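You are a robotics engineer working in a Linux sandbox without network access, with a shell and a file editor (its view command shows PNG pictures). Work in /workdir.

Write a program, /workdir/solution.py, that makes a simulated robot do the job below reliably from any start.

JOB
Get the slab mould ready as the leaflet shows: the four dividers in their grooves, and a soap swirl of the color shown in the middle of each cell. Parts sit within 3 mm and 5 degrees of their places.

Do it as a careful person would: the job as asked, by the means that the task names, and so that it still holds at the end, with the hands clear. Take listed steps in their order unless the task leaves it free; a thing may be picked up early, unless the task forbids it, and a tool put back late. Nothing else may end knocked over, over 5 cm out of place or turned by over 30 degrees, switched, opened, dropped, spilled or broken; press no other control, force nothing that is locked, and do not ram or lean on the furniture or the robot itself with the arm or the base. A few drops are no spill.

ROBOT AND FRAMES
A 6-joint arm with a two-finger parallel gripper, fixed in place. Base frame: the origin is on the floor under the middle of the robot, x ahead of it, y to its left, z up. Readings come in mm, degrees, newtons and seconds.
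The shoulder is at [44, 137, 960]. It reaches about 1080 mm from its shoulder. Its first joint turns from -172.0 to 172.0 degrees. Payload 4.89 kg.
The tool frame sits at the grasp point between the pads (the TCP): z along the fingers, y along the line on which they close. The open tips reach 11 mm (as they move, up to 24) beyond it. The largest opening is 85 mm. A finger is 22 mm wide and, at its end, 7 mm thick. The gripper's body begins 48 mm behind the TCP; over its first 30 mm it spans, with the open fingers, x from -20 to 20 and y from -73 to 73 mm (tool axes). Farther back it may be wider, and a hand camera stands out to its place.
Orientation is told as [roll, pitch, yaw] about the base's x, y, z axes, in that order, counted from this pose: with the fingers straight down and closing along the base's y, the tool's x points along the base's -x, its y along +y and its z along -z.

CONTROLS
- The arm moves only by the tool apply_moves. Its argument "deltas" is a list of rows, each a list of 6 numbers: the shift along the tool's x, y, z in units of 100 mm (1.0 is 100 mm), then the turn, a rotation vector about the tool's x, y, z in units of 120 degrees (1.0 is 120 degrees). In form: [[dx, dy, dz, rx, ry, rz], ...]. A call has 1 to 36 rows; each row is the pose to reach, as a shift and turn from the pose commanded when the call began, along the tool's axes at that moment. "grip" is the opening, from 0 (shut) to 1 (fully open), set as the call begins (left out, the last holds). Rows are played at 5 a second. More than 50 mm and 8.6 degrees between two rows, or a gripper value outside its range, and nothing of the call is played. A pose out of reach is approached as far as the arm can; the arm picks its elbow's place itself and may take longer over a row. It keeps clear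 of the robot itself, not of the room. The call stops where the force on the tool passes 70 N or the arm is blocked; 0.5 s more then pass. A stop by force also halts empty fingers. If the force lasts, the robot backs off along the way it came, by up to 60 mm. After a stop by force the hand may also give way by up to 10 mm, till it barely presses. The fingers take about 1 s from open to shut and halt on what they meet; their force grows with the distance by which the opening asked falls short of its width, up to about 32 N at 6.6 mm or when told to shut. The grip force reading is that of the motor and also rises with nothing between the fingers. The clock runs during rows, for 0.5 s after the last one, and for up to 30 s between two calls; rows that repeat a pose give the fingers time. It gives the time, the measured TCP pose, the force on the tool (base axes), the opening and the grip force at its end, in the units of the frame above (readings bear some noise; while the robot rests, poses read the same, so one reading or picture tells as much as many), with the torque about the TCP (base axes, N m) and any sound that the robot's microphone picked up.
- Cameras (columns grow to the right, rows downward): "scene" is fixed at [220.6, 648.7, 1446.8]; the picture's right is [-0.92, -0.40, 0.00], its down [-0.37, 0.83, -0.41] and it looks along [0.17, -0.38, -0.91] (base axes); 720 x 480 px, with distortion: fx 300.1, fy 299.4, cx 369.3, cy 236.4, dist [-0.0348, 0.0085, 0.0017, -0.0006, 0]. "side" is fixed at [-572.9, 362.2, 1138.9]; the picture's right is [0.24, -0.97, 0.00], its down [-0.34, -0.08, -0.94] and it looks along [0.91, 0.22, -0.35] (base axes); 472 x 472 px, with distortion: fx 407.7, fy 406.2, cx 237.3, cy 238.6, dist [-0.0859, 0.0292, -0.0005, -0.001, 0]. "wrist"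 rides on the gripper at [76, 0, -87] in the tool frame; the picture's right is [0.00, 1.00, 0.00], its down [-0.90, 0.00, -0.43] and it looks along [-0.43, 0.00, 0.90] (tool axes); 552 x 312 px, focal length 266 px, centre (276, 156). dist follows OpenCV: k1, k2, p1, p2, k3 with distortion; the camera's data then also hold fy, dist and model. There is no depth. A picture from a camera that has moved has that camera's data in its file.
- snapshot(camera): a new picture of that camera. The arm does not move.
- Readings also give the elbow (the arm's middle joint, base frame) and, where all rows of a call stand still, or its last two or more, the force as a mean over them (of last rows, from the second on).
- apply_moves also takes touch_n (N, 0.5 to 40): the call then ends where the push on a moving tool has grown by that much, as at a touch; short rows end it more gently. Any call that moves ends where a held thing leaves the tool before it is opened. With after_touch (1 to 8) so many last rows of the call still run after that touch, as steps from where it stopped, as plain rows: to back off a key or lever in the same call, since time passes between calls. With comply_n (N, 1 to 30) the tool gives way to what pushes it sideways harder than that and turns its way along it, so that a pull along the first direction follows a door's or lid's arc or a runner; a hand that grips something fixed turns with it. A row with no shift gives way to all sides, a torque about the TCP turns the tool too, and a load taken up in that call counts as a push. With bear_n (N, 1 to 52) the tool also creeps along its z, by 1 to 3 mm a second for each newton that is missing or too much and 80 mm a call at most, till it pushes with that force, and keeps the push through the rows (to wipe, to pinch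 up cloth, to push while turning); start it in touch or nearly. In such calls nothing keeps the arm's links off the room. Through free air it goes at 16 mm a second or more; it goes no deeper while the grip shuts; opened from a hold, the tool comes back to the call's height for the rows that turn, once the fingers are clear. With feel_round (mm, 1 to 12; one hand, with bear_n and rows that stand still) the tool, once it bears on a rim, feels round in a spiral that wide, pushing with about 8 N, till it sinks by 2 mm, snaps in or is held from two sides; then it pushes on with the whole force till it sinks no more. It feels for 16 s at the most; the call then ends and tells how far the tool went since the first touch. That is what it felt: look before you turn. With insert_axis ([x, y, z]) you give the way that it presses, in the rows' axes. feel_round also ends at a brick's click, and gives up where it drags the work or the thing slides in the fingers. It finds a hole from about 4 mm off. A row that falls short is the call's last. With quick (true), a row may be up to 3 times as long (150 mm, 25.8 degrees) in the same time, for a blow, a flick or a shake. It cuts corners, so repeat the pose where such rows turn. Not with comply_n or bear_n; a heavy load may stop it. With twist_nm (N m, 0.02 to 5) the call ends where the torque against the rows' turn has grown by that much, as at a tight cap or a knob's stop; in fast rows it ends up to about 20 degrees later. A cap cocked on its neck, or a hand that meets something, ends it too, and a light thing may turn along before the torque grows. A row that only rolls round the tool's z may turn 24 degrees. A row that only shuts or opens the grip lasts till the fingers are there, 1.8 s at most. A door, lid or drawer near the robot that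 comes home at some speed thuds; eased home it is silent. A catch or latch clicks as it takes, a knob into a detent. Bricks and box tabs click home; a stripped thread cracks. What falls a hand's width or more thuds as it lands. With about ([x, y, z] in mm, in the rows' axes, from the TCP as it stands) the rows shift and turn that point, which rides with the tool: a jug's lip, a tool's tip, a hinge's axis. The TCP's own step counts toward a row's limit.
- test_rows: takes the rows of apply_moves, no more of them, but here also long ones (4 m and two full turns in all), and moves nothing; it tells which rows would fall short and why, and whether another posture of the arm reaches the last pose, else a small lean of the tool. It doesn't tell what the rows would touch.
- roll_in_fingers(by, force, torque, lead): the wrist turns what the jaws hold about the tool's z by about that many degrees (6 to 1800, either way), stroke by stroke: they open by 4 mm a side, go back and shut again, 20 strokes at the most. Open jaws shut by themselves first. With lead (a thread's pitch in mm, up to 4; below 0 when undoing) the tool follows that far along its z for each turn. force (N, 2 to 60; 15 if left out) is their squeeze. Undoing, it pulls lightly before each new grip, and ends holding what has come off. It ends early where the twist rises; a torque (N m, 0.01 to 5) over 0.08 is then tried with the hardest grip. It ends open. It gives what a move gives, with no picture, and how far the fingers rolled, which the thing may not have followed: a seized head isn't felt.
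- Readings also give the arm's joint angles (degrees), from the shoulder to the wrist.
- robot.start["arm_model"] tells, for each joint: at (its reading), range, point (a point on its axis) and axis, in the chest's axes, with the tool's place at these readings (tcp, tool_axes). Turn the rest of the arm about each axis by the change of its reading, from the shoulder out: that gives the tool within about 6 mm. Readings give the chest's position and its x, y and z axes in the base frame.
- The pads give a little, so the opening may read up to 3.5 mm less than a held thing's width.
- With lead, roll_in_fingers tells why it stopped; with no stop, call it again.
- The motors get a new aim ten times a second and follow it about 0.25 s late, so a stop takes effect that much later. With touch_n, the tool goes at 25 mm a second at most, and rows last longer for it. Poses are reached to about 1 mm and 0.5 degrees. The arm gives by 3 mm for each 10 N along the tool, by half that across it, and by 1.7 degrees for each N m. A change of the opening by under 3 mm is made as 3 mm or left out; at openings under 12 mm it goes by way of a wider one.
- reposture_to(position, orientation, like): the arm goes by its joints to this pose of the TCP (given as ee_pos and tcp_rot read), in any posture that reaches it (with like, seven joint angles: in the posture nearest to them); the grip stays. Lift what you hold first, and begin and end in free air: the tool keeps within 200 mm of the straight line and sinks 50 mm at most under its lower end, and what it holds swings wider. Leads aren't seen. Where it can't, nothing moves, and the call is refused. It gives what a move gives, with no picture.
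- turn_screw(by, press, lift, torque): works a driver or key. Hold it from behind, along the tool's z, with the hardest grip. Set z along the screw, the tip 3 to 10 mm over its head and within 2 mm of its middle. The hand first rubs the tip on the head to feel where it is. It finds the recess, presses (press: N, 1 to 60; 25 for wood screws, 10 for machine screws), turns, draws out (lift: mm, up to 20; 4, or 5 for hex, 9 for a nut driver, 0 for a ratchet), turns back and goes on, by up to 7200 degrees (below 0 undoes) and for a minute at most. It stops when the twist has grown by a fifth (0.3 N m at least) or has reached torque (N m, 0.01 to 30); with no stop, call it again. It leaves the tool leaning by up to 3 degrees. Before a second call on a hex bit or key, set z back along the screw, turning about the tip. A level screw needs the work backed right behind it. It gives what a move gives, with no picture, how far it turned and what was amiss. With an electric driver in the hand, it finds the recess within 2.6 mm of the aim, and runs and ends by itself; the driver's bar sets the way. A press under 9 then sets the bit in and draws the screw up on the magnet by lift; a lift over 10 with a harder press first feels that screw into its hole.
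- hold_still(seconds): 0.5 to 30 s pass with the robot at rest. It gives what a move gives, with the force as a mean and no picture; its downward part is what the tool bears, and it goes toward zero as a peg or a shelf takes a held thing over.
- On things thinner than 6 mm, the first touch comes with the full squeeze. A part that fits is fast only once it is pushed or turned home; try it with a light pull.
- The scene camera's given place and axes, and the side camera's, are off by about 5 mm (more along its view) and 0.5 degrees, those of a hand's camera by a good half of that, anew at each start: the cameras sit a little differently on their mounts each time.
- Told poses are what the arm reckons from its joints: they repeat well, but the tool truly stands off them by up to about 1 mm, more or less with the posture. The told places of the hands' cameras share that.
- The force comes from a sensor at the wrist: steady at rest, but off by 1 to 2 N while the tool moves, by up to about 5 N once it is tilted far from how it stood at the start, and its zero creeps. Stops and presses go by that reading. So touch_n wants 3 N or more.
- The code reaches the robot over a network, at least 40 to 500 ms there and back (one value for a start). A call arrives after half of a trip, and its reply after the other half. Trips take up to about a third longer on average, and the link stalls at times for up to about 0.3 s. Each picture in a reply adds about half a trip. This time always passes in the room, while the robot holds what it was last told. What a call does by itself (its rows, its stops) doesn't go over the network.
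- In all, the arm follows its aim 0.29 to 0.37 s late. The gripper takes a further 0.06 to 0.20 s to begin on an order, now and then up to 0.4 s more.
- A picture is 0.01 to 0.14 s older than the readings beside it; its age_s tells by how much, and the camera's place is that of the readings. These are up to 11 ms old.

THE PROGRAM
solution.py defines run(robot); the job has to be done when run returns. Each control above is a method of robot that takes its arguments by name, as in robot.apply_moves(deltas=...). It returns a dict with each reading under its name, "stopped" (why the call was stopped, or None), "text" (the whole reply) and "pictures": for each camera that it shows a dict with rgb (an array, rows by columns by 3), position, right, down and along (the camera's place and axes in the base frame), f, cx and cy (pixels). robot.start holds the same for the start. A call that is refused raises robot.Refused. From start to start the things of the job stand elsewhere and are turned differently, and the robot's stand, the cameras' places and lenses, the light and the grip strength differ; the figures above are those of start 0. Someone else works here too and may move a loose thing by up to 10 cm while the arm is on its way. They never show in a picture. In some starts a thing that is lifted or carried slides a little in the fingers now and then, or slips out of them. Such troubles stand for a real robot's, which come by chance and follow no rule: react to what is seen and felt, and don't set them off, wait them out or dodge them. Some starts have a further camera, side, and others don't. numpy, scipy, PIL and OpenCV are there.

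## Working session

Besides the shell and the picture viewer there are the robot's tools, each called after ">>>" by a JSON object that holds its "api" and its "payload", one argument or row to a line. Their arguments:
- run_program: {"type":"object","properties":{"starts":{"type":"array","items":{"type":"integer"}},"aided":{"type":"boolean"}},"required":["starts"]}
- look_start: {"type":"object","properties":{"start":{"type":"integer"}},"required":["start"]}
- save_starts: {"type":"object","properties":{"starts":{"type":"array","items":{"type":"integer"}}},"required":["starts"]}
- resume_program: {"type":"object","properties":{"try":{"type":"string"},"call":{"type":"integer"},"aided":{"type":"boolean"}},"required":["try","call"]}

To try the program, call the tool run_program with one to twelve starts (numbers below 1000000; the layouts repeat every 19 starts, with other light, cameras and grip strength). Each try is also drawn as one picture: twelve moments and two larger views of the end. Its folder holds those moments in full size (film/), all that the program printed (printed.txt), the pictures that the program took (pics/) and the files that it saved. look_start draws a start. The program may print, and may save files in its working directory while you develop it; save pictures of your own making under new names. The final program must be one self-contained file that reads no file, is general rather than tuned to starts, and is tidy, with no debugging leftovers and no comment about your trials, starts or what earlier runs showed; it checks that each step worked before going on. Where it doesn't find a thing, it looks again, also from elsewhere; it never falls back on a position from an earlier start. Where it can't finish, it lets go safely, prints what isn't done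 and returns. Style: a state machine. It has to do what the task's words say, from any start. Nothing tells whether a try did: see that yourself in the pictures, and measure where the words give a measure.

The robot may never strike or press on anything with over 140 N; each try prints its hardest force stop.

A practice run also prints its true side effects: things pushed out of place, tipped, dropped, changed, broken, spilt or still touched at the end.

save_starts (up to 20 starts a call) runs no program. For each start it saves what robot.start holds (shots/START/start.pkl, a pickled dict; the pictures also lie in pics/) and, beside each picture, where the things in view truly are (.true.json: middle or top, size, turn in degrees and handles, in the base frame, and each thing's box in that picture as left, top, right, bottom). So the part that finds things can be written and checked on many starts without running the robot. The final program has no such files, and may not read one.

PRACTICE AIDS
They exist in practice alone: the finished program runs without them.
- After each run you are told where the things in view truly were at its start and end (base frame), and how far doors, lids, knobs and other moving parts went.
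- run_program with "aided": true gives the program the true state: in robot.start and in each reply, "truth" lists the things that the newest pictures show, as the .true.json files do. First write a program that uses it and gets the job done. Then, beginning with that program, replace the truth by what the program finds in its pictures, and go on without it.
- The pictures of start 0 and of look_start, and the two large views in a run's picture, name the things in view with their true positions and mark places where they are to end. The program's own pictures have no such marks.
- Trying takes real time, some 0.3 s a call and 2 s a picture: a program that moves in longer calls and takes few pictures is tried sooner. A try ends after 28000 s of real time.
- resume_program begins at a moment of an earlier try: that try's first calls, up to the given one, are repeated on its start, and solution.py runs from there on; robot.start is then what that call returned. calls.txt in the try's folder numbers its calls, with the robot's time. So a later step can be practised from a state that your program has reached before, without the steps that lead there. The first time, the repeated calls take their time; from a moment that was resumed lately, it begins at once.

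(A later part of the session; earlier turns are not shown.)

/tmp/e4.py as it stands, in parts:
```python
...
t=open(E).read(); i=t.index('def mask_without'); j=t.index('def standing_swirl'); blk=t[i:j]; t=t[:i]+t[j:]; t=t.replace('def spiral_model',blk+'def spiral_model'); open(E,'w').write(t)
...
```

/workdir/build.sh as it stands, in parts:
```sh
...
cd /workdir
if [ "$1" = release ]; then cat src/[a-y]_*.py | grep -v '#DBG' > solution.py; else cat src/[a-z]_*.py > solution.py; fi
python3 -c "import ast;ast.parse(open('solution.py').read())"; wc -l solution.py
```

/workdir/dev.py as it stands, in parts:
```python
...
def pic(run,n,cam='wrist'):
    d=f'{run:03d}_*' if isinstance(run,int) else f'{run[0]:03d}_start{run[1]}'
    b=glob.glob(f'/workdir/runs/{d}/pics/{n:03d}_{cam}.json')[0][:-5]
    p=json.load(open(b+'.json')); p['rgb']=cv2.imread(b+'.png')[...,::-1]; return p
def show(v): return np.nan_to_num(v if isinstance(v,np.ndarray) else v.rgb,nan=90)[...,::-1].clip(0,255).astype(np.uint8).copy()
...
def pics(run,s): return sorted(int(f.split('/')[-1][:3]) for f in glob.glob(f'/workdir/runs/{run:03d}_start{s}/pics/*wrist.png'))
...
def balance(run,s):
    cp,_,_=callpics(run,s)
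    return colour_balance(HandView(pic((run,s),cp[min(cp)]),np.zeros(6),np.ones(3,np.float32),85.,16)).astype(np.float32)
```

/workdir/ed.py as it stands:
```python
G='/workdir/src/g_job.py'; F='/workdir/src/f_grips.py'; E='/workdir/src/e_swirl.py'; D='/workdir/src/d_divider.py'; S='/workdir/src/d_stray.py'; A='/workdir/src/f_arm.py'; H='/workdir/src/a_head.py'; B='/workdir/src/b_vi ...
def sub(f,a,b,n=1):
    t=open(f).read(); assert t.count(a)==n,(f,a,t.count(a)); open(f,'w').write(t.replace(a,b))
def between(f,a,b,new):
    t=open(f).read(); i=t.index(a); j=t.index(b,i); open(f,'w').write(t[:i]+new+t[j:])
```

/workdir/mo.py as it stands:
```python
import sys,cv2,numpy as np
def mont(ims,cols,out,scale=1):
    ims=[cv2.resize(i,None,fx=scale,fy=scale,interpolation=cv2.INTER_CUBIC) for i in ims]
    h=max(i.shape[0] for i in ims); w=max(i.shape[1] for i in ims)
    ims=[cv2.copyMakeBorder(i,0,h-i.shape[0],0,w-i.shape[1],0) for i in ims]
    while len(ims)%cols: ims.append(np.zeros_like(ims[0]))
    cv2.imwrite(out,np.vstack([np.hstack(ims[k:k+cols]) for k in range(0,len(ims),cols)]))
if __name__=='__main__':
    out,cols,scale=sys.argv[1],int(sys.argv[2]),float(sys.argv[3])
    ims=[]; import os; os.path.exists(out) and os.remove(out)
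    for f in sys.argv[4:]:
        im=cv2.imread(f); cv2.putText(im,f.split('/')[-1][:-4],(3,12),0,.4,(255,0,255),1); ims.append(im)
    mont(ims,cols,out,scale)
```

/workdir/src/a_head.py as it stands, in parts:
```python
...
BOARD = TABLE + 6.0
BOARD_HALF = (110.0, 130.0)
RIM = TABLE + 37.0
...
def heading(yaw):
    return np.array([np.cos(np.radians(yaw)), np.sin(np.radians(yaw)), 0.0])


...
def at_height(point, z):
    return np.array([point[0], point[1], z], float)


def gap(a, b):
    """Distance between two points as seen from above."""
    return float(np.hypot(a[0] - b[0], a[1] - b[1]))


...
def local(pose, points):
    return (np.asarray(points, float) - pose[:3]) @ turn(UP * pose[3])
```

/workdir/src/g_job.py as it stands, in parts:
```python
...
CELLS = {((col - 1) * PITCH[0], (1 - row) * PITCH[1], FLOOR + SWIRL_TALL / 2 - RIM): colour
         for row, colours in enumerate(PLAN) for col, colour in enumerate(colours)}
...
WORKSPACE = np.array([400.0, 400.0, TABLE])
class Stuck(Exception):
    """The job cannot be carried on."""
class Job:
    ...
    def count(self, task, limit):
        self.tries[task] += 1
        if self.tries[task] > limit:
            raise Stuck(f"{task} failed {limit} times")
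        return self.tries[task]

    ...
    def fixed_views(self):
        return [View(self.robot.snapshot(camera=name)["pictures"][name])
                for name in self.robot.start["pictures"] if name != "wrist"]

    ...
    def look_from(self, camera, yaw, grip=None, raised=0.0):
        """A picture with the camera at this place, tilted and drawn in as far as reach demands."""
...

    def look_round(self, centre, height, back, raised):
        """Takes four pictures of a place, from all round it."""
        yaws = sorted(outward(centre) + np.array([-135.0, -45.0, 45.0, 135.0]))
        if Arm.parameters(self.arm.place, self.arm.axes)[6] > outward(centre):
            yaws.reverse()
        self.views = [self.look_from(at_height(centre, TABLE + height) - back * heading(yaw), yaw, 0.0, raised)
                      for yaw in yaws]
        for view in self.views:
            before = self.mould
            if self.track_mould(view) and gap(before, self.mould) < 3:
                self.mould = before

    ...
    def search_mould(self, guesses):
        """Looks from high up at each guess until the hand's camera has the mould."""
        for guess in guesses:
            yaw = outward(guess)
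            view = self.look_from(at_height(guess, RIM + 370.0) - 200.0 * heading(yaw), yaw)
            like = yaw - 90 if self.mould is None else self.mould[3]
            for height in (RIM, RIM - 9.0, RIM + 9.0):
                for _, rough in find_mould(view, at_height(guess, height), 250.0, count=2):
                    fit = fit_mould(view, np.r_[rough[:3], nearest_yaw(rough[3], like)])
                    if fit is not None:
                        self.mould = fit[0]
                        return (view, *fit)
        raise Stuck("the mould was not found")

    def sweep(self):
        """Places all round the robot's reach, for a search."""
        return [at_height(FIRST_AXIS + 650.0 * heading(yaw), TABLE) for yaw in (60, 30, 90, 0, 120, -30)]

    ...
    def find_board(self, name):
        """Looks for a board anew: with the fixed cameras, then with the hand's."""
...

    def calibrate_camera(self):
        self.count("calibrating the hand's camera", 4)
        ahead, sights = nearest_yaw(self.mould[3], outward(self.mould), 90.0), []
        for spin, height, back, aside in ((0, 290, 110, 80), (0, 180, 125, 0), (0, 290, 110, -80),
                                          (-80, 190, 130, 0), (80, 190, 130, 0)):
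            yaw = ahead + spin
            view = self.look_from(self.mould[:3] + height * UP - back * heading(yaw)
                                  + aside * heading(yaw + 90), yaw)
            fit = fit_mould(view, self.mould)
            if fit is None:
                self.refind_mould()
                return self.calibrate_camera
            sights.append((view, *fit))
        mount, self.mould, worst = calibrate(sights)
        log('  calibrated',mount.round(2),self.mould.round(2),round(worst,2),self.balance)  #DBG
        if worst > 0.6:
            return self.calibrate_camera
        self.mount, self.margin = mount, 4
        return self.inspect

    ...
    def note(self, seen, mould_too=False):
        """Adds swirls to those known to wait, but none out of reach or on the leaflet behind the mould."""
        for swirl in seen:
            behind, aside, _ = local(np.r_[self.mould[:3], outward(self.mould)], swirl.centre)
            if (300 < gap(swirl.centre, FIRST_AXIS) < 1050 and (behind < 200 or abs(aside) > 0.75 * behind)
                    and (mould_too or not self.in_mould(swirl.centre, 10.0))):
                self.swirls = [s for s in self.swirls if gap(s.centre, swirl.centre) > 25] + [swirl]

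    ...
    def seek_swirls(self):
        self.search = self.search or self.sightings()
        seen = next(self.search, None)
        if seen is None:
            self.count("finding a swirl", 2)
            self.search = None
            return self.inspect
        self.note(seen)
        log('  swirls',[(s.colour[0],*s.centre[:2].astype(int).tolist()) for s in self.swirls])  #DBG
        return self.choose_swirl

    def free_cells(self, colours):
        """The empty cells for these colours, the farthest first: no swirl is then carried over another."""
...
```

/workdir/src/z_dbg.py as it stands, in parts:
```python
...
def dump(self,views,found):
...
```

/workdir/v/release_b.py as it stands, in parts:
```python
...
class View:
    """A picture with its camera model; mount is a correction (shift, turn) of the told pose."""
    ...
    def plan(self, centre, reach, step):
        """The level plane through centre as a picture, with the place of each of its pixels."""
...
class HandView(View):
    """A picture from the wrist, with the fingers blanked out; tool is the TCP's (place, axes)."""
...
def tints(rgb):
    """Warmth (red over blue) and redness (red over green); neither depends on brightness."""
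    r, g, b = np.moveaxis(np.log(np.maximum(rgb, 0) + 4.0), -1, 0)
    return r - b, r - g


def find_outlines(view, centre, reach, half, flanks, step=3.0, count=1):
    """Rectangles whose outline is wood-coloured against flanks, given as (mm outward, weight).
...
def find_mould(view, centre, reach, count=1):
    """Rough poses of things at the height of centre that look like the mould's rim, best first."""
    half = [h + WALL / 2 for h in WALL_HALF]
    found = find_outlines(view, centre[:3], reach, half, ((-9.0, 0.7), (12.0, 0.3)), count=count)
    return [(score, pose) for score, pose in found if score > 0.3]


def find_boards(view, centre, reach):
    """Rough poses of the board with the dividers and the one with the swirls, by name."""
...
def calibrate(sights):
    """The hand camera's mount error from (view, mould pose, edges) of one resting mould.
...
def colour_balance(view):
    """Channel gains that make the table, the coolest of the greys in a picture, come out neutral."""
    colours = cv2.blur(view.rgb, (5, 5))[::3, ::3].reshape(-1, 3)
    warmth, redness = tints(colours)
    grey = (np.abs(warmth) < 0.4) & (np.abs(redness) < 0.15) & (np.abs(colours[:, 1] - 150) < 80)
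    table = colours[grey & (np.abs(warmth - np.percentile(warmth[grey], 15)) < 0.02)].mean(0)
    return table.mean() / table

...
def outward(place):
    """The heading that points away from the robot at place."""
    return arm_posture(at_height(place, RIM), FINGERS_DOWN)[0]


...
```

```bash
cd /workdir && cat src/d_divider.py && python3 -c "
from dev import *
ims=[show(np.array(pic((40,71),n)['rgb'],np.float32)) for n in (2,17,20,22,24,28)]
cv2.imwrite('v/a.png',np.vstack([np.hstack(ims[:2]),np.hstack(ims[2:4]),np.hstack(ims[4:])]))
"
```

```text
# ---------------------------------------------------------------- dividers

# The grip is near enough to a divider's end for the hand's camera to see that end, and far enough
# from it for the fingers on a short divider to come down between the long ones.
GRIP_FROM_END = 77.5
GRIP_OVER_TOP = 5.0             # from a held divider's top up to the TCP


def find_dividers(view, kind, centre, reach):
    """Rough poses (middle of the top edge) of the dividers of a kind that stand on a board."""
    image, places = view.plan(at_height(centre, BOARD + TALL / 2), reach, 1.0)
    warmth = tints(cv2.GaussianBlur(image, (0, 0), 0.7))[0]
    blue = (warmth < -0.25).astype(np.uint8)
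    if kind == "long":
        mask = blue
    else:
        wood = (warmth > 0.27).astype(np.uint8)
        mask = cv2.morphologyEx(wood, cv2.MORPH_CLOSE, disc(16))
        mask &= (warmth <= 0.27) & (cv2.dilate(blue, disc(20)) == 0)
    count, labels = cv2.connectedComponents(cv2.dilate(mask, disc(1)))
    found = []
    for label in range(1, count):
        points = places[(labels == label) & (mask > 0)]
        if len(points) < 300:
            continue
        (x, y), sizes, yaw = cv2.minAreaRect(points[:, :2].astype(np.float32))
        yaw += 90 * (sizes[1] > sizes[0])
        if 0.8 < max(sizes) / LENGTH[kind] < 1.3 and min(sizes) < 32:
            found.append(np.array([x, y, BOARD + TALL, wrap(yaw, 180)]))
    return found


def side_edges(view, pose, stations, reach):
    """The two long edges of a divider's top, found as a pair at stations along it."""
    rows = []
    for side in (-1, 1):
        points = np.c_[stations, np.full(len(stations), side * THICK / 2), np.zeros(len(stations))]
        steps, profiles, uv, across = edge_profiles(
            view, placed(pose, points), heading(pose[3]), side * heading(pose[3] + 90), reach)
        rows.append((points, np.linalg.norm(slope(profiles), axis=2), uv, across))
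    pair, _ = peaks(steps, np.sqrt(rows[0][1][:, ::-1] * rows[1][1]))
    edges = []
    for side, (points, strength, uv, across) in zip((-1, 1), rows):
        offset, height = peaks(steps, strength * (np.abs(steps - side * pair[:, None]) < 1.6))
        good = (height > 6.0) & (np.abs(offset - side * pair) < 1.1)
        edges.append((points[good], (uv + offset[:, None] * across)[good], across[good]))
    return Edges(*(np.concatenate(fields) for fields in zip(*edges)))


def fit_top_line(view, pose, stations, reach):
    """Shifts and turns pose so that its top edge lies on the one seen, or gives None."""
    def moved(x):
        return np.r_[pose[:3] + x[0] * heading(pose[3] + 90), pose[3] + x[1]]

    for reach in (reach, 2):
        edges = side_edges(view, pose, stations, reach)
        if len(edges.points) < 28:
            return None
        pose = moved(least_squares(lambda x: misfit(view, moved(x[:2]), edges) - x[2], np.zeros(3),
                                   loss="cauchy", f_scale=reach / 8).x)
    return pose if np.median(np.abs(misfit(view, pose, edges))) < 1.2 else None


def fit_near_end(view, kind, pose, reach):
    """Slides pose along its length to where its end by the camera gives way to wood, or None."""
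    shifts = np.arange(-reach - 3.0, reach + 8.0, 0.1)
    strip = np.mean([view.colours(placed(pose, np.c_[
        shifts - LENGTH[kind] / 2, np.full(len(shifts), y), np.zeros(len(shifts))]))
        for y in (-0.8, 0.0, 0.8)], 0)
    warmth = tints(strip)[0]
    fall = np.nan_to_num(gaussian_filter1d(strip[:, 2] - strip[:, 0], 3, order=1))
    ends = [k for k in range(30, len(shifts) - 80)
            if (warmth[k - 15:k - 8] > 0.3).all() and (warmth[k + 8:k + 80] < 0.25).all()]
    if not ends:
        return None
    shift = shifts[max(ends, key=lambda k: fall[k])]
    camera = local(pose, view.origin)
    # From beyond the end, the outline is that of the divider's foot.
    shift += max(shift - LENGTH[kind] / 2 - camera[0], 0.0) * TALL / camera[2]
    return np.r_[pose[:3] + shift * heading(pose[3]), pose[3]]


def fit_divider(view, kind, guess):
    """The exact pose of a standing divider, seen from above one of its ends, or None."""
    half = LENGTH[kind] / 2
    pose = fit_top_line(view, guess, np.arange(8 - half, half - 30, 1.5), 7)
    return None if pose is None else fit_near_end(view, kind, pose, 30.0)


def fit_held_divider(view, kind, middle):
    """The pose of the divider in the fingers, whose top has its middle near this tool place."""
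    guess = np.r_[view.from_tool(middle), bearing(-view.tool[1][:, 0])]
    return fit_top_line(view, guess, np.arange(8.0, 62.0, 1.2) - LENGTH[kind] / 2, 5)


def is_seated(view, slot, mould):
    """Whether a slot has its divider: a long one shows blue, a short one hides the long ones."""
    def blueness(points):
        return -tints(view.colours(placed(mould, points)))[0]

    u, v, top = slot.place
    camera = local(mould, view.origin)
    if slot.kind == "long":
        stations = [cell * PITCH[0] + t for cell in (-1, 0, 1) for t in (-26, -22, -18, 18, 22, 26)]
        on, beyond = (blueness([(t, v + out * np.sign(v - camera[1]), top) for t in stations])
                      for out in (0.0, 5.0))
        return np.mean(on > beyond + 0.18) > 0.7
    face = -np.sign(camera[1]) * (PITCH[1] - THICK) / 2
    on, beside = (blueness([(u + out * np.sign(camera[0] - u), face, z)
                            for z in np.arange(top - 32.0, top - 23.0, 1.0)]).mean()
                  for out in (0.0, 11.0))
    return beside > 0.1 and on < 0.6 * beside
```

View /workdir/v/a.png

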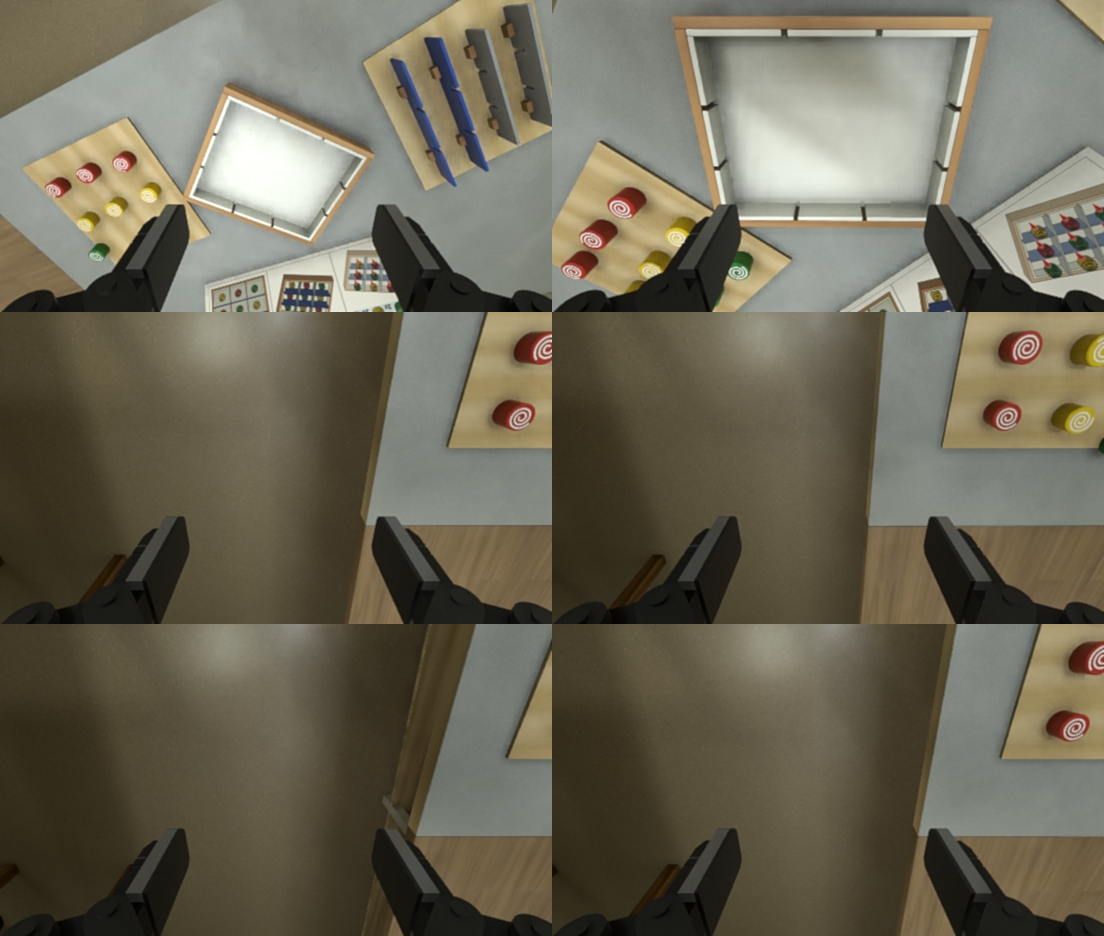

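```bash
cd /workdir && cat > t_b71.py <<'EOF'
from dev import *
def detail(view, centre=np.array([400.,400.,740.]), reach=600.):
    half = [h - 6.0 for h in BOARD_HALF]
    for score, pose in find_outlines(view, at_height(centre, BOARD), reach, half, ((12.0, 1.0),), count=4):
        image = view.plan(at_height(pose, BOARD + 12.0), 105.0, 2.0)[0]
        warmth, redness = (t[np.isfinite(t)] for t in tints(image))
        if warmth.size<2000: print(round(score,2),pose,'small'); continue
        blue = np.percentile(warmth, 75) - np.percentile(warmth, 2)
        green, red = np.abs(np.percentile(redness, [1, 99]) - np.median(redness))
        print('   ',round(score,2),pose,'blue %.2f green %.2f red %.2f'%(blue,green,red),warmth.size)
for n,c in ((0,'scene'),(0,'side'),(25,'scene'),(26,'side')):
    print(n,c); detail(View(pic((40,71),n,c)))
print('wrist'); detail(HandView(pic((40,71),2),np.zeros(6),np.ones(3,np.float32),85.,16))
a=show(View(pic((40,71),25,'scene'))); b=show(View(pic((40,71),0,'side'))); c=show(View(pic((40,71),26,'side')))
print(a.shape,b.shape)
cv2.imwrite('v/a.png',np.hstack([cv2.resize(x,None,fx=480/x.shape[0],fy=480/x.shape[0]) for x in (a,b)]))
EOF
python3 t_b71.py; ls shots | wc -l; ls shots | sort -n | tr '\n' ' '; cat t_coarse*.py | head -80
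```

```text
0 scene
    0.61 [784. 109. 746. 135.] blue 0.49 green 0.59 red 0.86 11025
    0.39 [ 637. -206.  746.   45.] blue 0.66 green 0.21 red 0.04 11025
    0.37 [400. 562. 746. 144.] blue 0.78 green 0.17 red 0.11 11025
    0.34 [637. 355. 746. 174.] blue 0.06 green 0.01 red 0.22 11025
0 side
    0.52 [766. 124. 746. 135.] blue 0.62 green 0.79 red 0.96 11025
    0.42 [388. 574. 746. 144.] blue 1.26 green 0.51 red 0.24 11025
    0.35 [628. 361. 746.  87.] blue 0.07 green 0.01 red 0.28 11025
    0.28 [652.  -2. 746. 141.] blue 0.41 green 0.09 red 1.01 11025
25 scene
    0.4 [784. 109. 746. 135.] blue 0.55 green 0.57 red 0.85 11025
    0.37 [ 637. -206.  746.   45.] blue 0.65 green 0.21 red 0.05 11025
    0.34 [637. 352. 746. 174.] blue 0.07 green 0.01 red 0.23 11025
    0.28 [433. -17. 746. 135.] blue 0.62 green 0.23 red 0.22 11025
26 side
    0.51 [766. 124. 746. 135.] blue 0.62 green 0.79 red 0.97 11025
    0.42 [388. 574. 746. 144.] blue 1.29 green 0.54 red 0.24 11025
    0.34 [628. 361. 746.  87.] blue 0.08 green 0.01 red 0.28 11025
    0.27 [652.  -2. 746. 141.] blue 0.40 green 0.09 red 1.01 11025
wrist
    0.42 [397. 583. 746. 144.] blue 1.21 green 0.38 red 0.17 10485
    0.42 [784. 124. 746. 135.] blue 0.48 green 0.15 red 0.87 5138
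    0.32 [622. 388. 746.  87.] blue 0.05 green 0.01 red 0.24 11025
    0.22 [424. 370. 746. 177.] blue 0.04 green 0.02 red 0.26 9443
(480, 720, 3) (472, 472, 3)
19
0 1 2 3 4 5 6 7 8 9 10 11 12 13 14 15 16 17 18 import time,sys
exec(open('src/a_head.py').read()+open('src/b_view.py').read())
from tr import *
for i in range(19):
    d=load(i); T=truth(i)
    m=[t for t in T if t['name']=='slab mould'][0]
    dv=np.mean([t['centre'] for t in T if t['name'].endswith('divider')],0); sw=np.mean([t['centre'] for t in T if 'soap' in t['name']],0)
    for c in('scene','side'):
        v=View(d['pictures'][c]); t0=time.time()
        f=find_mould(v,np.array([400,400,0.]),600,3); b=find_boards(v,np.array([400,400,0.]),600)
        print(i,c,[(round(s,2),round(gap(p,m['centre'])),round(wrap(p[3]-m['yaw'],180))) for s,p in f],{k:round(gap(p,dv if k=='dividers' else sw)) for k,p in b.items()},round(time.time()-t0,1))
import time,sys
exec(open('src/a_head.py').read()+open('src/b_view.py').read())
from tr import *
for i in range(19):
    d=load(i); T=truth(i)
    dv=np.mean([t['centre'] for t in T if t['name'].endswith('divider')],0); sw=np.mean([t['centre'] for t in T if 'soap' in t['name']],0)
    for c in('scene',):
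        v=View(d['pictures'][c]); out=[]
        for score,pose in find_outlines(v,np.array([400,400,BOARD]),600,[104,124],((12.,1.),),count=4):
            image = v.plan(at_height(pose, BOARD + 12.0), 105.0, 2.0)[0]
            w, r = (t[np.isfinite(t)] for t in tints(image))
            out.append('%s %.2f b%.2f r%.2f g%.2f'%('DIV' if gap(pose,dv)<50 else 'SW ' if gap(pose,sw)<50 else '-- ',score,np.percentile(w,75)-np.percentile(w,2),np.percentile(r,99)-np.median(r),np.median(r)-np.percentile(r,1)))
        print(i,' | '.join(out))
```

View /workdir/v/a.png

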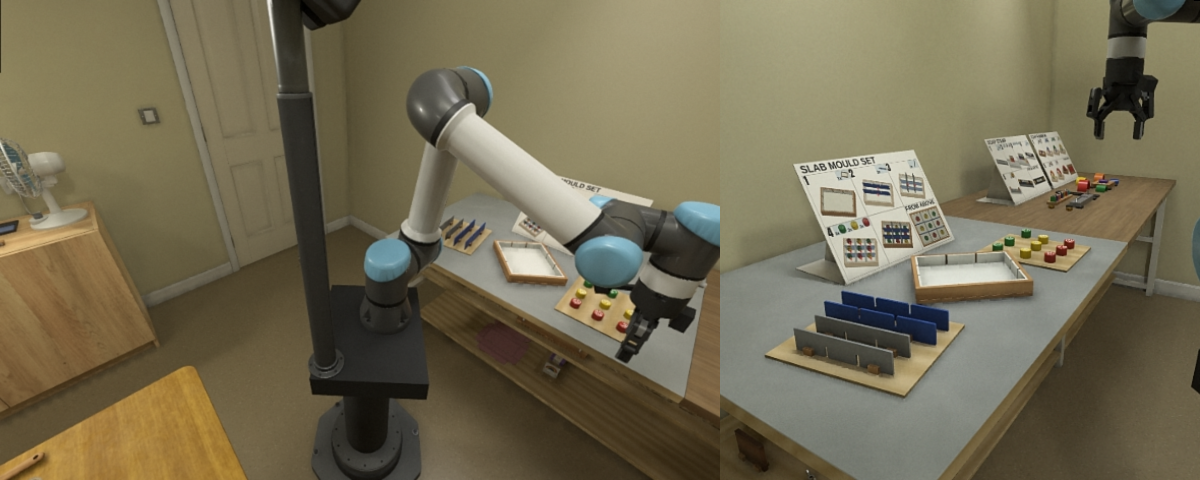

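```bash
cd /workdir && grep -n "boards\|find_board" src/*.py | cut -c1-190; sed -n '/def note/,/def seek_swirls/p' src/g_job.py; cat tr.py
```

```text
src/b_view.py:140:def find_boards(view, centre, reach):
src/b_view.py:143:    boards = {}
src/b_view.py:155:            boards.setdefault("swirls", pose)
src/b_view.py:157:            boards.setdefault("dividers", pose)
src/b_view.py:158:    return boards
src/g_job.py:25:        self.mould, self.boards = None, {}
src/g_job.py:151:    def find_board(self, name):
src/g_job.py:160:            boards = find_boards(view, WORKSPACE, 600.0)
src/g_job.py:161:            if name in boards:
src/g_job.py:162:                self.boards[name] = boards[name]
src/g_job.py:174:                self.boards = find_boards(view, WORKSPACE, 600.0) | self.boards
src/g_job.py:239:        if "dividers" not in self.boards:
src/g_job.py:240:            self.find_board("dividers")
src/g_job.py:241:        board = self.boards["dividers"]
src/g_job.py:271:            self.find_board("dividers")
src/g_job.py:274:            self.stray = Plate((self.boards["dividers"] if pose is None else pose)[:3], None)
src/g_job.py:434:        if gap(self.stray.centre, self.boards["dividers"]) < 130 and self.spot_divider(kind) is not None:
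src/g_job.py:469:        route = np.concatenate([np.linspace(board, self.mould, 8) for board in self.boards.values()])
src/g_job.py:485:        for centre in (self.stray.centre, self.mould, *(self.boards[name] for name in sorted(self.boards))):
src/g_job.py:682:        board = self.boards["swirls"]
src/g_job.py:696:        if "swirls" not in self.boards:
src/g_job.py:697:            self.find_board("swirls")
src/g_job.py:730:        return sorted(cells, key=lambda cell: -gap(placed(self.mould, cell), self.boards["swirls"]))
src/g_job.py:877:        spots = placed(self.boards["swirls"], [(x, y, 14.0) for x in range(-75, 76, 25) for y in range(-90, 91, 30)])
    def note(self, seen, mould_too=False):
        """Adds swirls to those known to wait, but none out of reach or on the leaflet behind the mould."""
        for swirl in seen:
            behind, aside, _ = local(np.r_[self.mould[:3], outward(self.mould)], swirl.centre)
            if (300 < gap(swirl.centre, FIRST_AXIS) < 1050 and (behind < 200 or abs(aside) > 0.75 * behind)
                    and (mould_too or not self.in_mould(swirl.centre, 10.0))):
                self.swirls = [s for s in self.swirls if gap(s.centre, swirl.centre) > 25] + [swirl]

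    def sightings(self):
        """The loose swirls in one picture after another: of their board, round the mould, of everything."""
        board = self.boards["swirls"]
        for centre in (board, (board + self.mould) / 2, self.mould):
            for spin in (0.0, 80.0, -80.0):
                yaw = outward(centre) + spin
                view = self.look_from(at_height(centre, BOARD + 270.0) - 170.0 * heading(yaw), yaw, FULL_OPENING)
                yield find_swirls(view, centre, 260.0)
        for view in self.fixed_views():
            view.rgb *= colour_balance(view)
            yield find_swirls(view, self.mould, 550.0)

    def choose_swirl(self):
        """Picks the next swirl: strays in the mould in turn, else one for the farthest empty cell."""
        if not self.open_cells:
            return self.finish
        if "swirls" not in self.boards:
            self.find_board("swirls")
        strays = [s for s in self.swirls if self.in_mould(s.centre, 25.0)]
        cells = self.free_cells({s.colour for s in self.swirls})
        if strays:
            # A swirl that is in place has to come out again if a stray is wedged in beside it.
            crowded = [s for s in self.settled if any(gap(s.centre, stray.centre) < 36 for stray in strays)]
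            self.swirl = min(strays + crowded, key=lambda s: sum(
                s.colour == seen.colour and gap(s.centre, seen.centre) < 25 for seen in self.visited))
        elif cells and (self.search or len(self.swirls) >= len(self.open_cells)):
            self.swirl = min((s for s in self.swirls if s.colour == CELLS[cells[0]]),
                             key=lambda s: gap(s.centre, self.mould))
        else:
            return self.seek_swirls
        self.visited.append(self.swirl)
        self.swirls = [s for s in self.swirls if s is not self.swirl]
        self.settled = [s for s in self.settled if s is not self.swirl]
        return self.fetch_swirl

    def seek_swirls(self):
import json,glob,pickle,numpy as np
def load(i): return pickle.load(open(f'shots/{i}/start.pkl','rb'))
def truth(i):
    out=[]
    for f in sorted(glob.glob(f'shots/{i}/pics/*.true.json')):
        for x in json.load(open(f))['things']:
            if not any(x['name']==o['name'] and x['centre']==o['centre'] for o in out): out.append(x)
    return out
if __name__=='__main__':
  for i in range(19):
    T=truth(i); S=[t for t in T if 'soap' in t['name']]
    P=np.array([s['centre'] for s in S]); D=np.linalg.norm(P[:,None,:2]-P[None,:,:2],axis=2)+np.eye(len(P))*999
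    m=[t for t in T if t['name']=='slab mould'][0]; y=np.radians(m['yaw']); u=np.array([np.cos(y),np.sin(y)]); v=np.array([-u[1],u[0]])
    d=P[:,:2]-m['centre'][:2]; dm=np.hypot(np.maximum(abs(d@u)-123,0),np.maximum(abs(d@v)-102,0))
    print(i,len(S),'min gap',D.min().round(),'max reach',np.hypot(P[:,0]-60,P[:,1]).max().round(),'to mould',dm.min().round(),[(s['name'][:3],s['centre'][2],s['tilt']) for s in S if s['tilt'] or s['centre'][2]!=757], [t['tilt'] for t in T if 'divider' in t['name']])
```

>>> {"api": "save_starts", "payload": {
  "starts": [1000,1001,1002,1003,1004,1005,1006,1007,1008,1009,1010,1011,1012,1013,1014,1015,1016,1017,1018,1019]
}}

```text
shots/1000: start.pkl, pics/000_scene.true.json, pics/000_wrist.true.json, pics/000_side.true.json
shots/1001: start.pkl, pics/000_scene.true.json, pics/000_wrist.true.json, pics/000_side.true.json
shots/1002: start.pkl, pics/000_scene.true.json, pics/000_wrist.true.json, pics/000_side.true.json
shots/1003: start.pkl, pics/000_scene.true.json, pics/000_wrist.true.json, pics/000_side.true.json
shots/1004: start.pkl, pics/000_scene.true.json, pics/000_wrist.true.json, pics/000_side.true.json
shots/1005: start.pkl, pics/000_scene.true.json, pics/000_wrist.true.json, pics/000_side.true.json
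shots/1006: start.pkl, pics/000_scene.true.json, pics/000_wrist.true.json, pics/000_side.true.json
shots/1007: start.pkl, pics/000_scene.true.json, pics/000_wrist.true.json, pics/000_side.true.json
shots/1008: start.pkl, pics/000_scene.true.json, pics/000_wrist.true.json, pics/000_side.true.json
shots/1009: start.pkl, pics/000_scene.true.json, pics/000_wrist.true.json, pics/000_side.true.json
shots/1010: start.pkl, pics/000_scene.true.json, pics/000_wrist.true.json, pics/000_side.true.json
shots/1011: start.pkl, pics/000_scene.true.json, pics/000_wrist.true.json, pics/000_side.true.json
shots/1012: start.pkl, pics/000_scene.true.json, pics/000_wrist.true.json, pics/000_side.true.json
shots/1013: start.pkl, pics/000_scene.true.json, pics/000_wrist.true.json, pics/000_side.true.json
shots/1014: start.pkl, pics/000_scene.true.json, pics/000_wrist.true.json, pics/000_side.true.json
shots/1015: start.pkl, pics/000_scene.true.json, pics/000_wrist.true.json, pics/000_side.true.json
shots/1016: start.pkl, pics/000_scene.true.json, pics/000_wrist.true.json, pics/000_side.true.json
shots/1017: start.pkl, pics/000_scene.true.json, pics/000_wrist.true.json, pics/000_side.true.json
shots/1018: start.pkl, pics/000_scene.true.json, pics/000_wrist.true.json, pics/000_side.true.json
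shots/1019: start.pkl, pics/000_scene.true.json, pics/000_wrist.true.json, pics/000_side.true.json
```

```bash
cd /workdir && nproc && cat > t_boards.py <<'EOF'
from dev import *
import tr, multiprocessing as mp
def truth(s):
    T=tr.truth(s if s>=1000 else s%19)
    m=[t for t in T if t['name']=='slab mould'][0]
    return np.mean([t['centre'] for t in T if t['name'].endswith('divider')],0), np.mean([t['centre'] for t in T if 'soap' in t['name']],0), np.array(m['centre'])
def load(s):
    if s>=1000 or s<19: return tr.load(s)['pictures']
    ds=sorted(glob.glob(f'runs/*_start{s}/pics/000_scene.json'))
    r=int(ds[-1].split('/')[1][:3]); out={}
    for c in('scene','side','wrist'):
        try: out[c]=pic((r,s),0,c)
        except IndexError: pass
    return out
STARTS=list(range(75))+sorted(int(x.split('/')[1]) for x in glob.glob('shots/1???'))
def one(s):
    cv2.setNumThreads(1)
    dv,sw,m=truth(s); P=load(s); rows=[]
    for c in P:
        if c=='wrist': continue
        v=View(P[c])
        for score,pose in find_outlines(v,np.array([400,400,BOARD]),600,[104,124],((12.,1.),),count=6):
            image = v.plan(at_height(pose, BOARD + 12.0), 105.0, 2.0)[0]
            rows.append((s,c,'DIV' if gap(pose,dv)<60 else 'SW' if gap(pose,sw)<60 else '--',score,pose,image,gap(pose,m)))
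    return rows
if __name__=='__main__':
    for s in range(1000,1020):
        a=truth(s); b=truth(s%19); print(s,s%19,[round(gap(x,y)) for x,y in zip(a,b)],[round(gap(x,m)) for x,m in ((a[0],a[2]),(a[1],a[2]))], end=' | ')
    with mp.Pool(4) as p: R=sum(p.map(one,STARTS),[])
    pickle.dump(R,open('v/boards.pkl','wb'))
EOF
time python3 t_boards.py
```

```text
2
1000 12 [0, 0, 0] [355, 306] | 1001 13 [0, 0, 0] [323, 361] | 1002 14 [0, 0, 0] [314, 291] | 1003 15 [0, 0, 0] [298, 339] | 1004 16 [0, 0, 1] [352, 293] | 1005 17 [0, 0, 0] [335, 297] | 1006 18 [0, 0, 0] [287, 294] | 1007 0 [0, 0, 0] [307, 326] | 1008 1 [0, 0, 0] [310, 320] | 1009 2 [0, 0, 0] [322, 282] | 1010 3 [0, 0, 0] [314, 341] | 1011 4 [0, 0, 0] [345, 270] | 1012 5 [0, 0, 0] [292, 326] | 1013 6 [0, 0, 1] [290, 309] | 1014 7 [0, 0, 0] [331, 286] | 1015 8 [0, 0, 0] [327, 307] | 1016 9 [0, 0, 0] [303, 339] | 1017 10 [0, 0, 0] [316, 296] | 1018 11 [0, 0, 0] [311, 264] | 1019 12 [0, 0, 0] [355, 306] | 
real	0m52.831s
user	1m43.175s
sys	0m0.864s
```

```bash
cd /workdir && cat > t_boards2.py <<'EOF'
from dev import *
R=pickle.load(open('v/boards.pkl','rb'))
def feat(image):
    w,r=(t[np.isfinite(t)] for t in tints(image))
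    if w.size<2000: return None
    return (np.percentile(w,75)-np.percentile(w,2),*np.abs(np.percentile(r,[1,99])-np.median(r)))
for c in('scene','side'):
  for k in('DIV','SW','--'):
    F=np.array([(r[3],*feat(r[5]),r[6]) for r in R if r[1]==c and r[2]==k and feat(r[5]) and (k!='--' or r[3]>0.3)])
    print(c,k,len(F)); print(np.percentile(F,[0,5,50,95,100],axis=0).T.round(2).tolist())
from collections import defaultdict
S=defaultdict(list)
for r in R: S[r[0]].append(r)
bad=0
for s,rows in S.items():
    res={}
    for r in rows:
        f=feat(r[5])
        if r[3]<0.3 or not f: continue
        blue,green,red=f
        if red>0.42 and green>0.28: res.setdefault((r[1],'SW'),r)
        elif blue>0.64 and green<0.42: res.setdefault((r[1],'DIV'),r)
    msg=[f"{c} {k}: {'none' if (c,k) not in res else 'WRONG %s %.2f %s d%d'%(res[c,k][4][:2],res[c,k][3],np.round(feat(res[c,k][5]),2),res[c,k][6])}" for c in('scene','side') for k in('DIV','SW') if (c,k) not in res or res[c,k][2]!=k]
    if msg: print(s,s%19,msg)
EOF
python3 t_boards2.py
```

```text
scene DIV 95
[[0.3, 0.34, 0.78, 0.88, 0.9], [0.55, 0.73, 0.95, 1.2, 1.3], [0.1, 0.18, 0.26, 0.37, 0.42], [0.08, 0.09, 0.14, 0.26, 2.84], [282.77, 287.86, 314.68, 355.92, 366.86]]
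scene SW 95
[[0.46, 0.51, 0.83, 0.94, 0.96], [0.4, 0.43, 0.48, 0.51, 0.55], [0.36, 0.4, 0.56, 0.67, 0.7], [0.44, 0.55, 0.84, 0.94, 2.84], [250.88, 267.21, 309.89, 351.32, 366.53]]
scene -- 160
[[0.3, 0.3, 0.43, 0.93, 1.0], [0.01, 0.02, 0.07, 0.74, 1.95], [0.0, 0.01, 0.02, 0.21, 0.5], [0.02, 0.03, 0.22, 0.35, 1.59], [1.0, 4.1, 21.34, 823.11, 959.95]]
side DIV 74
[[0.23, 0.25, 0.35, 0.61, 0.74], [0.44, 0.74, 1.1, 1.26, 1.29], [0.14, 0.17, 0.32, 0.49, 0.54], [0.18, 0.21, 0.3, 0.55, 0.59], [263.15, 290.1, 317.91, 367.39, 389.22]]
side SW 94
[[0.36, 0.46, 0.7, 0.89, 0.93], [0.45, 0.47, 0.51, 0.66, 0.85], [0.57, 0.6, 0.69, 0.79, 0.93], [0.81, 0.84, 0.91, 1.01, 2.72], [255.55, 262.52, 305.14, 364.64, 374.48]]
side -- 146
[[0.3, 0.3, 0.36, 0.47, 0.5], [0.03, 0.06, 0.19, 0.91, 2.83], [0.01, 0.01, 0.02, 0.57, 0.96], [0.01, 0.05, 0.31, 0.53, 0.94], [1.0, 3.04, 25.4, 453.74, 795.86]]
0 0 ['side DIV: none']
2 2 ['side DIV: none']
3 3 ['side DIV: none']
4 4 ['side DIV: none']
6 6 ['side DIV: none']
9 9 ['side DIV: WRONG [304. 577.] 0.35 [0.76 0.06 0.3 ] d6']
12 12 ['side DIV: none']
13 13 ['side DIV: none']
14 14 ['side DIV: none']
15 15 ['side DIV: none']
16 16 ['side DIV: none']
18 18 ['side DIV: none']
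19 0 ['side DIV: WRONG [139. 475.] 0.30 [1.14 0.3  0.32] d209']
24 5 ['side DIV: none']
25 6 ['side DIV: WRONG [-119.  865.] 0.49 [2.66 0.1  0.11] d472']
26 7 ['scene DIV: none']
27 8 ['side DIV: WRONG [187. 646.] 0.32 [0.91 0.28 0.26] d154']
28 9 ['side DIV: none']
31 12 ['side DIV: none']
32 13 ['side DIV: none']
34 15 ['side DIV: none']
35 16 ['side DIV: none']
36 17 ['side DIV: none']
38 0 ['side DIV: none']
40 2 ['side DIV: WRONG [241. 517.] 0.32 [1.16 0.3  0.32] d216']
43 5 ['side DIV: none']
44 6 ['side DIV: none']
46 8 ['side DIV: WRONG [205. 463.] 0.30 [0.87 0.25 0.31] d217']
47 9 ['side DIV: none']
51 13 ['side DIV: none']
52 14 ['scene DIV: WRONG [ 649. -188.] 0.35 [0.65 0.21 0.06] d542', 'side DIV: none']
54 16 ['side DIV: none']
55 17 ['side DIV: none']
56 18 ['side DIV: none']
58 1 ['side DIV: none']
59 2 ['side DIV: none']
61 4 ['side DIV: none']
62 5 ['side DIV: none']
63 6 ['side DIV: WRONG [ 97. 595.] 0.33 [0.78 0.24 0.22] d165']
65 8 ['side DIV: none']
66 9 ['side DIV: WRONG [169. 604.] 0.30 [0.9  0.29 0.24] d136']
67 10 ['side SW: WRONG [718. -14.] 0.46 [0.49 0.64 0.88] d355']
68 11 ['side DIV: none']
70 13 ['side DIV: none']
71 14 ['scene DIV: WRONG [ 637. -206.] 0.39 [0.66 0.21 0.04] d560', 'side DIV: none']
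74 17 ['side DIV: none']
1000 12 ['side DIV: WRONG [493. 211.] 0.31 [0.72 0.22 0.4 ] d430']
1002 14 ['side DIV: none']
1003 15 ['side DIV: none']
1005 17 ['scene DIV: WRONG [568. 208.] 0.35 [0.81 0.22 0.19] d426', 'side DIV: none']
1006 18 ['side DIV: none']
1008 1 ['side DIV: none']
1009 2 ['side DIV: none']
1010 3 ['scene DIV: none']
1011 4 ['side DIV: WRONG [364. 475.] 0.33 [0.73 0.02 0.34] d171']
1013 6 ['side DIV: none']
1015 8 ['side DIV: WRONG [181. 661.] 0.31 [0.91 0.3  0.25] d162']
1016 9 ['side DIV: none']
1017 10 ['side DIV: none']
1018 11 ['side DIV: none']
1019 12 ['side DIV: WRONG [682. 202.] 0.38 [0.75 0.2  0.56] d548']
```

```bash
cd /workdir && cat > t_boards3.py <<'EOF'
from t_boards import *
import os
def runof(s):
    ds=sorted(glob.glob(f'runs/*_start{s}/pics/002_wrist.json'))
    return int(ds[-1].split('/')[1][:3])
def two(s):
    cv2.setNumThreads(1)
    dv,sw,m=truth(s); r=runof(s); rows=[]
    try: bal=balance(r,s)
    except Exception as e: return []
    for n in pics(r,s)[1:9]:
        p=pic((r,s),n)
        if p['position'][2]<1000: continue
        v=HandView(p,np.zeros(6),bal,85.,16)
        vis={k:np.isfinite(v.plan(at_height(c,BOARD),100,4.)[0]).mean() for k,c in (('DIV',dv),('SW',sw))}
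        for score,pose in find_outlines(v,at_height(m,BOARD),550,[104,124],((12.,1.),),count=4):
            image = v.plan(at_height(pose, BOARD + 12.0), 105.0, 2.0)[0]
            k='DIV' if gap(pose,dv)<60 else 'SW' if gap(pose,sw)<60 else '--'
            rows.append((s,n,k,score,pose,image,gap(pose,m),vis))
    return rows
if __name__=='__main__':
    with mp.Pool(2) as p: R=sum(p.map(two,range(19,75)),[])
    pickle.dump(R,open('v/boards_hand.pkl','wb'))
    def feat(image):
        w,r=(t[np.isfinite(t)] for t in tints(image))
        if w.size<2000: return None
        return (np.percentile(w,75)-np.percentile(w,2),*np.abs(np.percentile(r,[1,99])-np.median(r)))
    for k in('DIV','SW','--'):
        F=np.array([(r[3],*feat(r[5]),r[6]) for r in R if r[2]==k and feat(r[5]) and (r[7][k]>0.8 if k!='--' else r[3]>0.3 and r[6]>170)])
        print(k,len(F)); print(np.percentile(F,[0,5,50,95,100],axis=0).T.round(2).tolist())
    for k in('DIV','SW'):
        print(k,'well in view',len({r[:2] for r in R if r[7][k]>0.8}))
    for s in range(19):
        dv,sw,m=truth(s); f=np.r_[m,outward(m)]; print(s,local(f,dv)[:2].round(),local(f,sw)[:2].round(),end=' | ')
EOF
time python3 t_boards3.py
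```

```text
multiprocessing.pool.RemoteTraceback: 
"""
Traceback (most recent call last):
  File "/workdir/t_boards3.py", line 8, in two
    dv,sw,m=truth(s); r=runof(s); rows=[]
                        ~~~~~^^^
  File "/workdir/t_boards3.py", line 5, in runof
    return int(ds[-1].split('/')[1][:3])
               ~~^^^^
IndexError: list index out of range
"""

The above exception was the direct cause of the following exception:

Traceback (most recent call last):
  File "/workdir/t_boards3.py", line 22, in <module>
    with mp.Pool(2) as p: R=sum(p.map(two,range(19,75)),[])
                                ~~~~~^^^^^^^^^^^^^^^^^^
IndexError: list index out of range

real	0m12.197s
user	0m21.724s
sys	0m0.158s
```

```bash
cd /workdir && sed -i "s#pics/002_wrist.json#pics/000_wrist.json#" t_boards3.py && time python3 t_boards3.py
```

```text
DIV 93
[[0.22, 0.26, 0.73, 0.79, 0.81], [1.03, 1.05, 1.11, 1.33, 1.36], [0.3, 0.31, 0.35, 0.42, 0.44], [0.12, 0.12, 0.14, 0.29, 0.31], [245.36, 288.1, 312.06, 358.09, 410.08]]
SW 26
[[0.27, 0.27, 0.32, 0.53, 0.54], [0.46, 0.46, 0.48, 0.5, 0.51], [0.54, 0.55, 0.69, 0.8, 0.87], [0.1, 0.59, 0.79, 0.93, 0.94], [259.11, 262.73, 296.23, 336.45, 342.47]]
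-- 11
[[0.3, 0.3, 0.31, 0.38, 0.4], [0.07, 0.18, 0.32, 1.12, 1.26], [0.02, 0.03, 0.09, 0.29, 0.35], [0.02, 0.02, 0.02, 0.61, 0.92], [202.41, 206.01, 642.71, 652.69, 653.12]]
DIV well in view 99
SW well in view 26
0 [-222.  212.] [ 146. -292.] | 1 [-205.  233.] [ 135. -291.] | 2 [-254.  198.] [ 112. -259.] | 3 [-143.  280.] [ 186. -286.] | 4 [-255.  232.] [ 138. -232.] | 5 [-135.  259.] [ 160. -284.] | 6 [-196.  214.] [  98. -292.] | 7 [-176.  281.] [  88. -272.] | 8 [-226.  237.] [ 116. -285.] | 9 [-224.  205.] [ 159. -300.] | 10 [-185.  256.] [  92. -281.] | 11 [-150.  273.] [  85. -250.] | 12 [-202.  292.] [  82. -295.] | 13 [-254.  199.] [ 138. -334.] | 14 [-125.  288.] [  74. -281.] | 15 [-165.  248.] [  79. -330.] | 16 [-260.  237.] [ 105. -275.] | 17 [-221.  252.] [ 155. -253.] | 18 [-198.  208.] [ 118. -270.] | 
real	1m1.020s
user	1m57.597s
sys	0m0.604s
```

```bash
cd /workdir && cat > e1.py <<'EOF'
from ed import *
between(B,'def find_boards(view, centre, reach):',None,'') if False else None
t=open(B).read()
i=t.index('def find_boards(view, centre, reach):')
t=t[:i]+'''def find_boards(view, mould):
    """Rough poses of what looks like a board beside the mould, as (name of its load, pose), best first."""
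    half = [h - 6.0 for h in BOARD_HALF]
    for score, pose in find_outlines(view, at_height(mould, BOARD), 500.0, half, ((12.0, 1.0),), count=5):
        image = view.plan(at_height(pose, BOARD + 12.0), 105.0, 2.0)[0]
        warmth, redness = (t[np.isfinite(t)] for t in tints(image))
        if score < 0.3 or warmth.size < 2000 or gap(pose, mould) < 180:
            continue
        blue = np.percentile(warmth, 75) - np.percentile(warmth, 2)
        green, red = np.abs(np.percentile(redness, [1, 99]) - np.median(redness))
        if red > 0.42 and green > 0.28:
            yield "swirls", pose
        elif blue > 0.64 and green < 0.6:
            yield "dividers", pose
'''
open(B,'w').write(t)
sub(G,'''        self.mould, self.boards = None, {}
''','''        self.mould, self.boards, self.ruled_out = None, {}, []
''')
sub(G,'''    def look_round(self''','''    def look_over(self, place):
        """A wide picture from high up."""
        yaw = outward(place)
        return self.look_from(at_height(place, RIM + 370.0) - 200.0 * heading(yaw), yaw)

    def look_round(self''')
sub(G,'''            yaw = outward(guess)
            view = self.look_from(at_height(guess, RIM + 370.0) - 200.0 * heading(yaw), yaw)
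            like = yaw - 90 if self.mould is None else self.mould[3]
''','''            view = self.look_over(guess)
            like = outward(guess) - 90 if self.mould is None else self.mould[3]
''')
t=open(G).read()
i=t.index('    def find_board(self, name):'); j=t.index('    def calibrate_camera(self):')
t=t[:i]+'''    def find_board(self, name):
        """Looks for a board where it has not been taken to be yet: with the hand's camera, then the fixed ones."""
        self.count(f"finding the {name}", 6)
        if name in self.boards:
            self.ruled_out.append(self.boards[name])

        def views():
            yield from map(self.look_over, self.sweep())
            yield from self.fixed_views()

        for view in views():
            for found, pose in find_boards(view, self.mould):
                if found == name and all(gap(pose, place) > 60 for place in self.ruled_out):
                    self.boards[name] = pose
                    return
        if not self.ruled_out:
            raise Stuck(f"the board with the {name} was not found")
        self.boards.pop(name, None)
        self.ruled_out = []
        self.find_board(name)

    # ---- states: getting ready

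    def survey(self):
        views = [View(picture) for name, picture in self.robot.start["pictures"].items() if name != "wrist"]
        guesses = [guess for view in views for guess in find_mould(view, at_height(WORKSPACE, RIM), 600.0, count=2)]
        guesses = [pose for _, pose in sorted(guesses, key=lambda guess: -guess[0])]
        sight = self.search_mould(guesses[:3] + self.sweep())
        self.mount, self.mould, _ = calibrate([sight])
        self.balance = colour_balance(sight[0])
        for view in views:
            for name, pose in find_boards(view, self.mould):
                self.boards.setdefault(name, pose)
        return self.calibrate_camera

'''+t[j:]
open(G,'w').write(t)
sub(G,'''        self.note(seen)
        log('  swirls',''','''        self.note(seen)
        if len(self.open_cells) == len(CELLS) and all(gap(s.centre, self.boards["swirls"]) > 170 for s in self.swirls):
            self.find_board("swirls")
            self.search = None
        log('  swirls',''')
EOF
python3 e1.py && python3 -c "
import pickle; d=pickle.load(open('shots/1000/start.pkl','rb')); print(list(d['pictures']))"
cat > t_boards4.py <<'EOF'
from t_boards import *
def three(s):
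    cv2.setNumThreads(1)
    dv,sw,m=truth(s); P=load(s); B={}
    for c in ('scene','side'):
        if c in P:
            for name,pose in find_boards(View(P[c]),np.r_[m,0]): B.setdefault(name,(c,pose))
    return s,{k:(B[k][0],round(gap(B[k][1],t))) if k in B else None for k,t in (('dividers',dv),('swirls',sw))}
if __name__=='__main__':
    with mp.Pool(2) as p: R=p.map(three,STARTS)
    for s,r in R:
        if any(v is None or v[1]>45 or v[0]!='scene' for v in r.values()): print(s,r)
EOF
python3 t_boards4.py
```

```text
['scene', 'wrist', 'side']
1005 {'dividers': ('scene', 644), 'swirls': ('scene', 12)}
1010 {'dividers': ('side', 27), 'swirls': ('scene', 21)}
```

```bash
cd /workdir && cat build.sh && ./build.sh && python3 - <<'EOF'
t=open('solution.py').read()
a='''        return self.calibrate_camera

    def calibrate_camera(self):'''
assert t.count(a)==1
t=t.replace(a,'''        log('BOARDS',self.boards); self.boards["swirls"]=np.array([637.,-206.,746.,45.]) if self.boards["swirls"][1]>100 else np.array([100.,700.,746.,45.])
'''+a)
open('solution.py','w').write(t)
EOF
```

```text
#!/bin/bash
cd /workdir
if [ "$1" = release ]; then cat src/[a-y]_*.py | grep -v '#DBG' > solution.py; else cat src/[a-z]_*.py > solution.py; fi
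python3 -c "import ast;ast.parse(open('solution.py').read())"; wc -l solution.py
2114 solution.py
```

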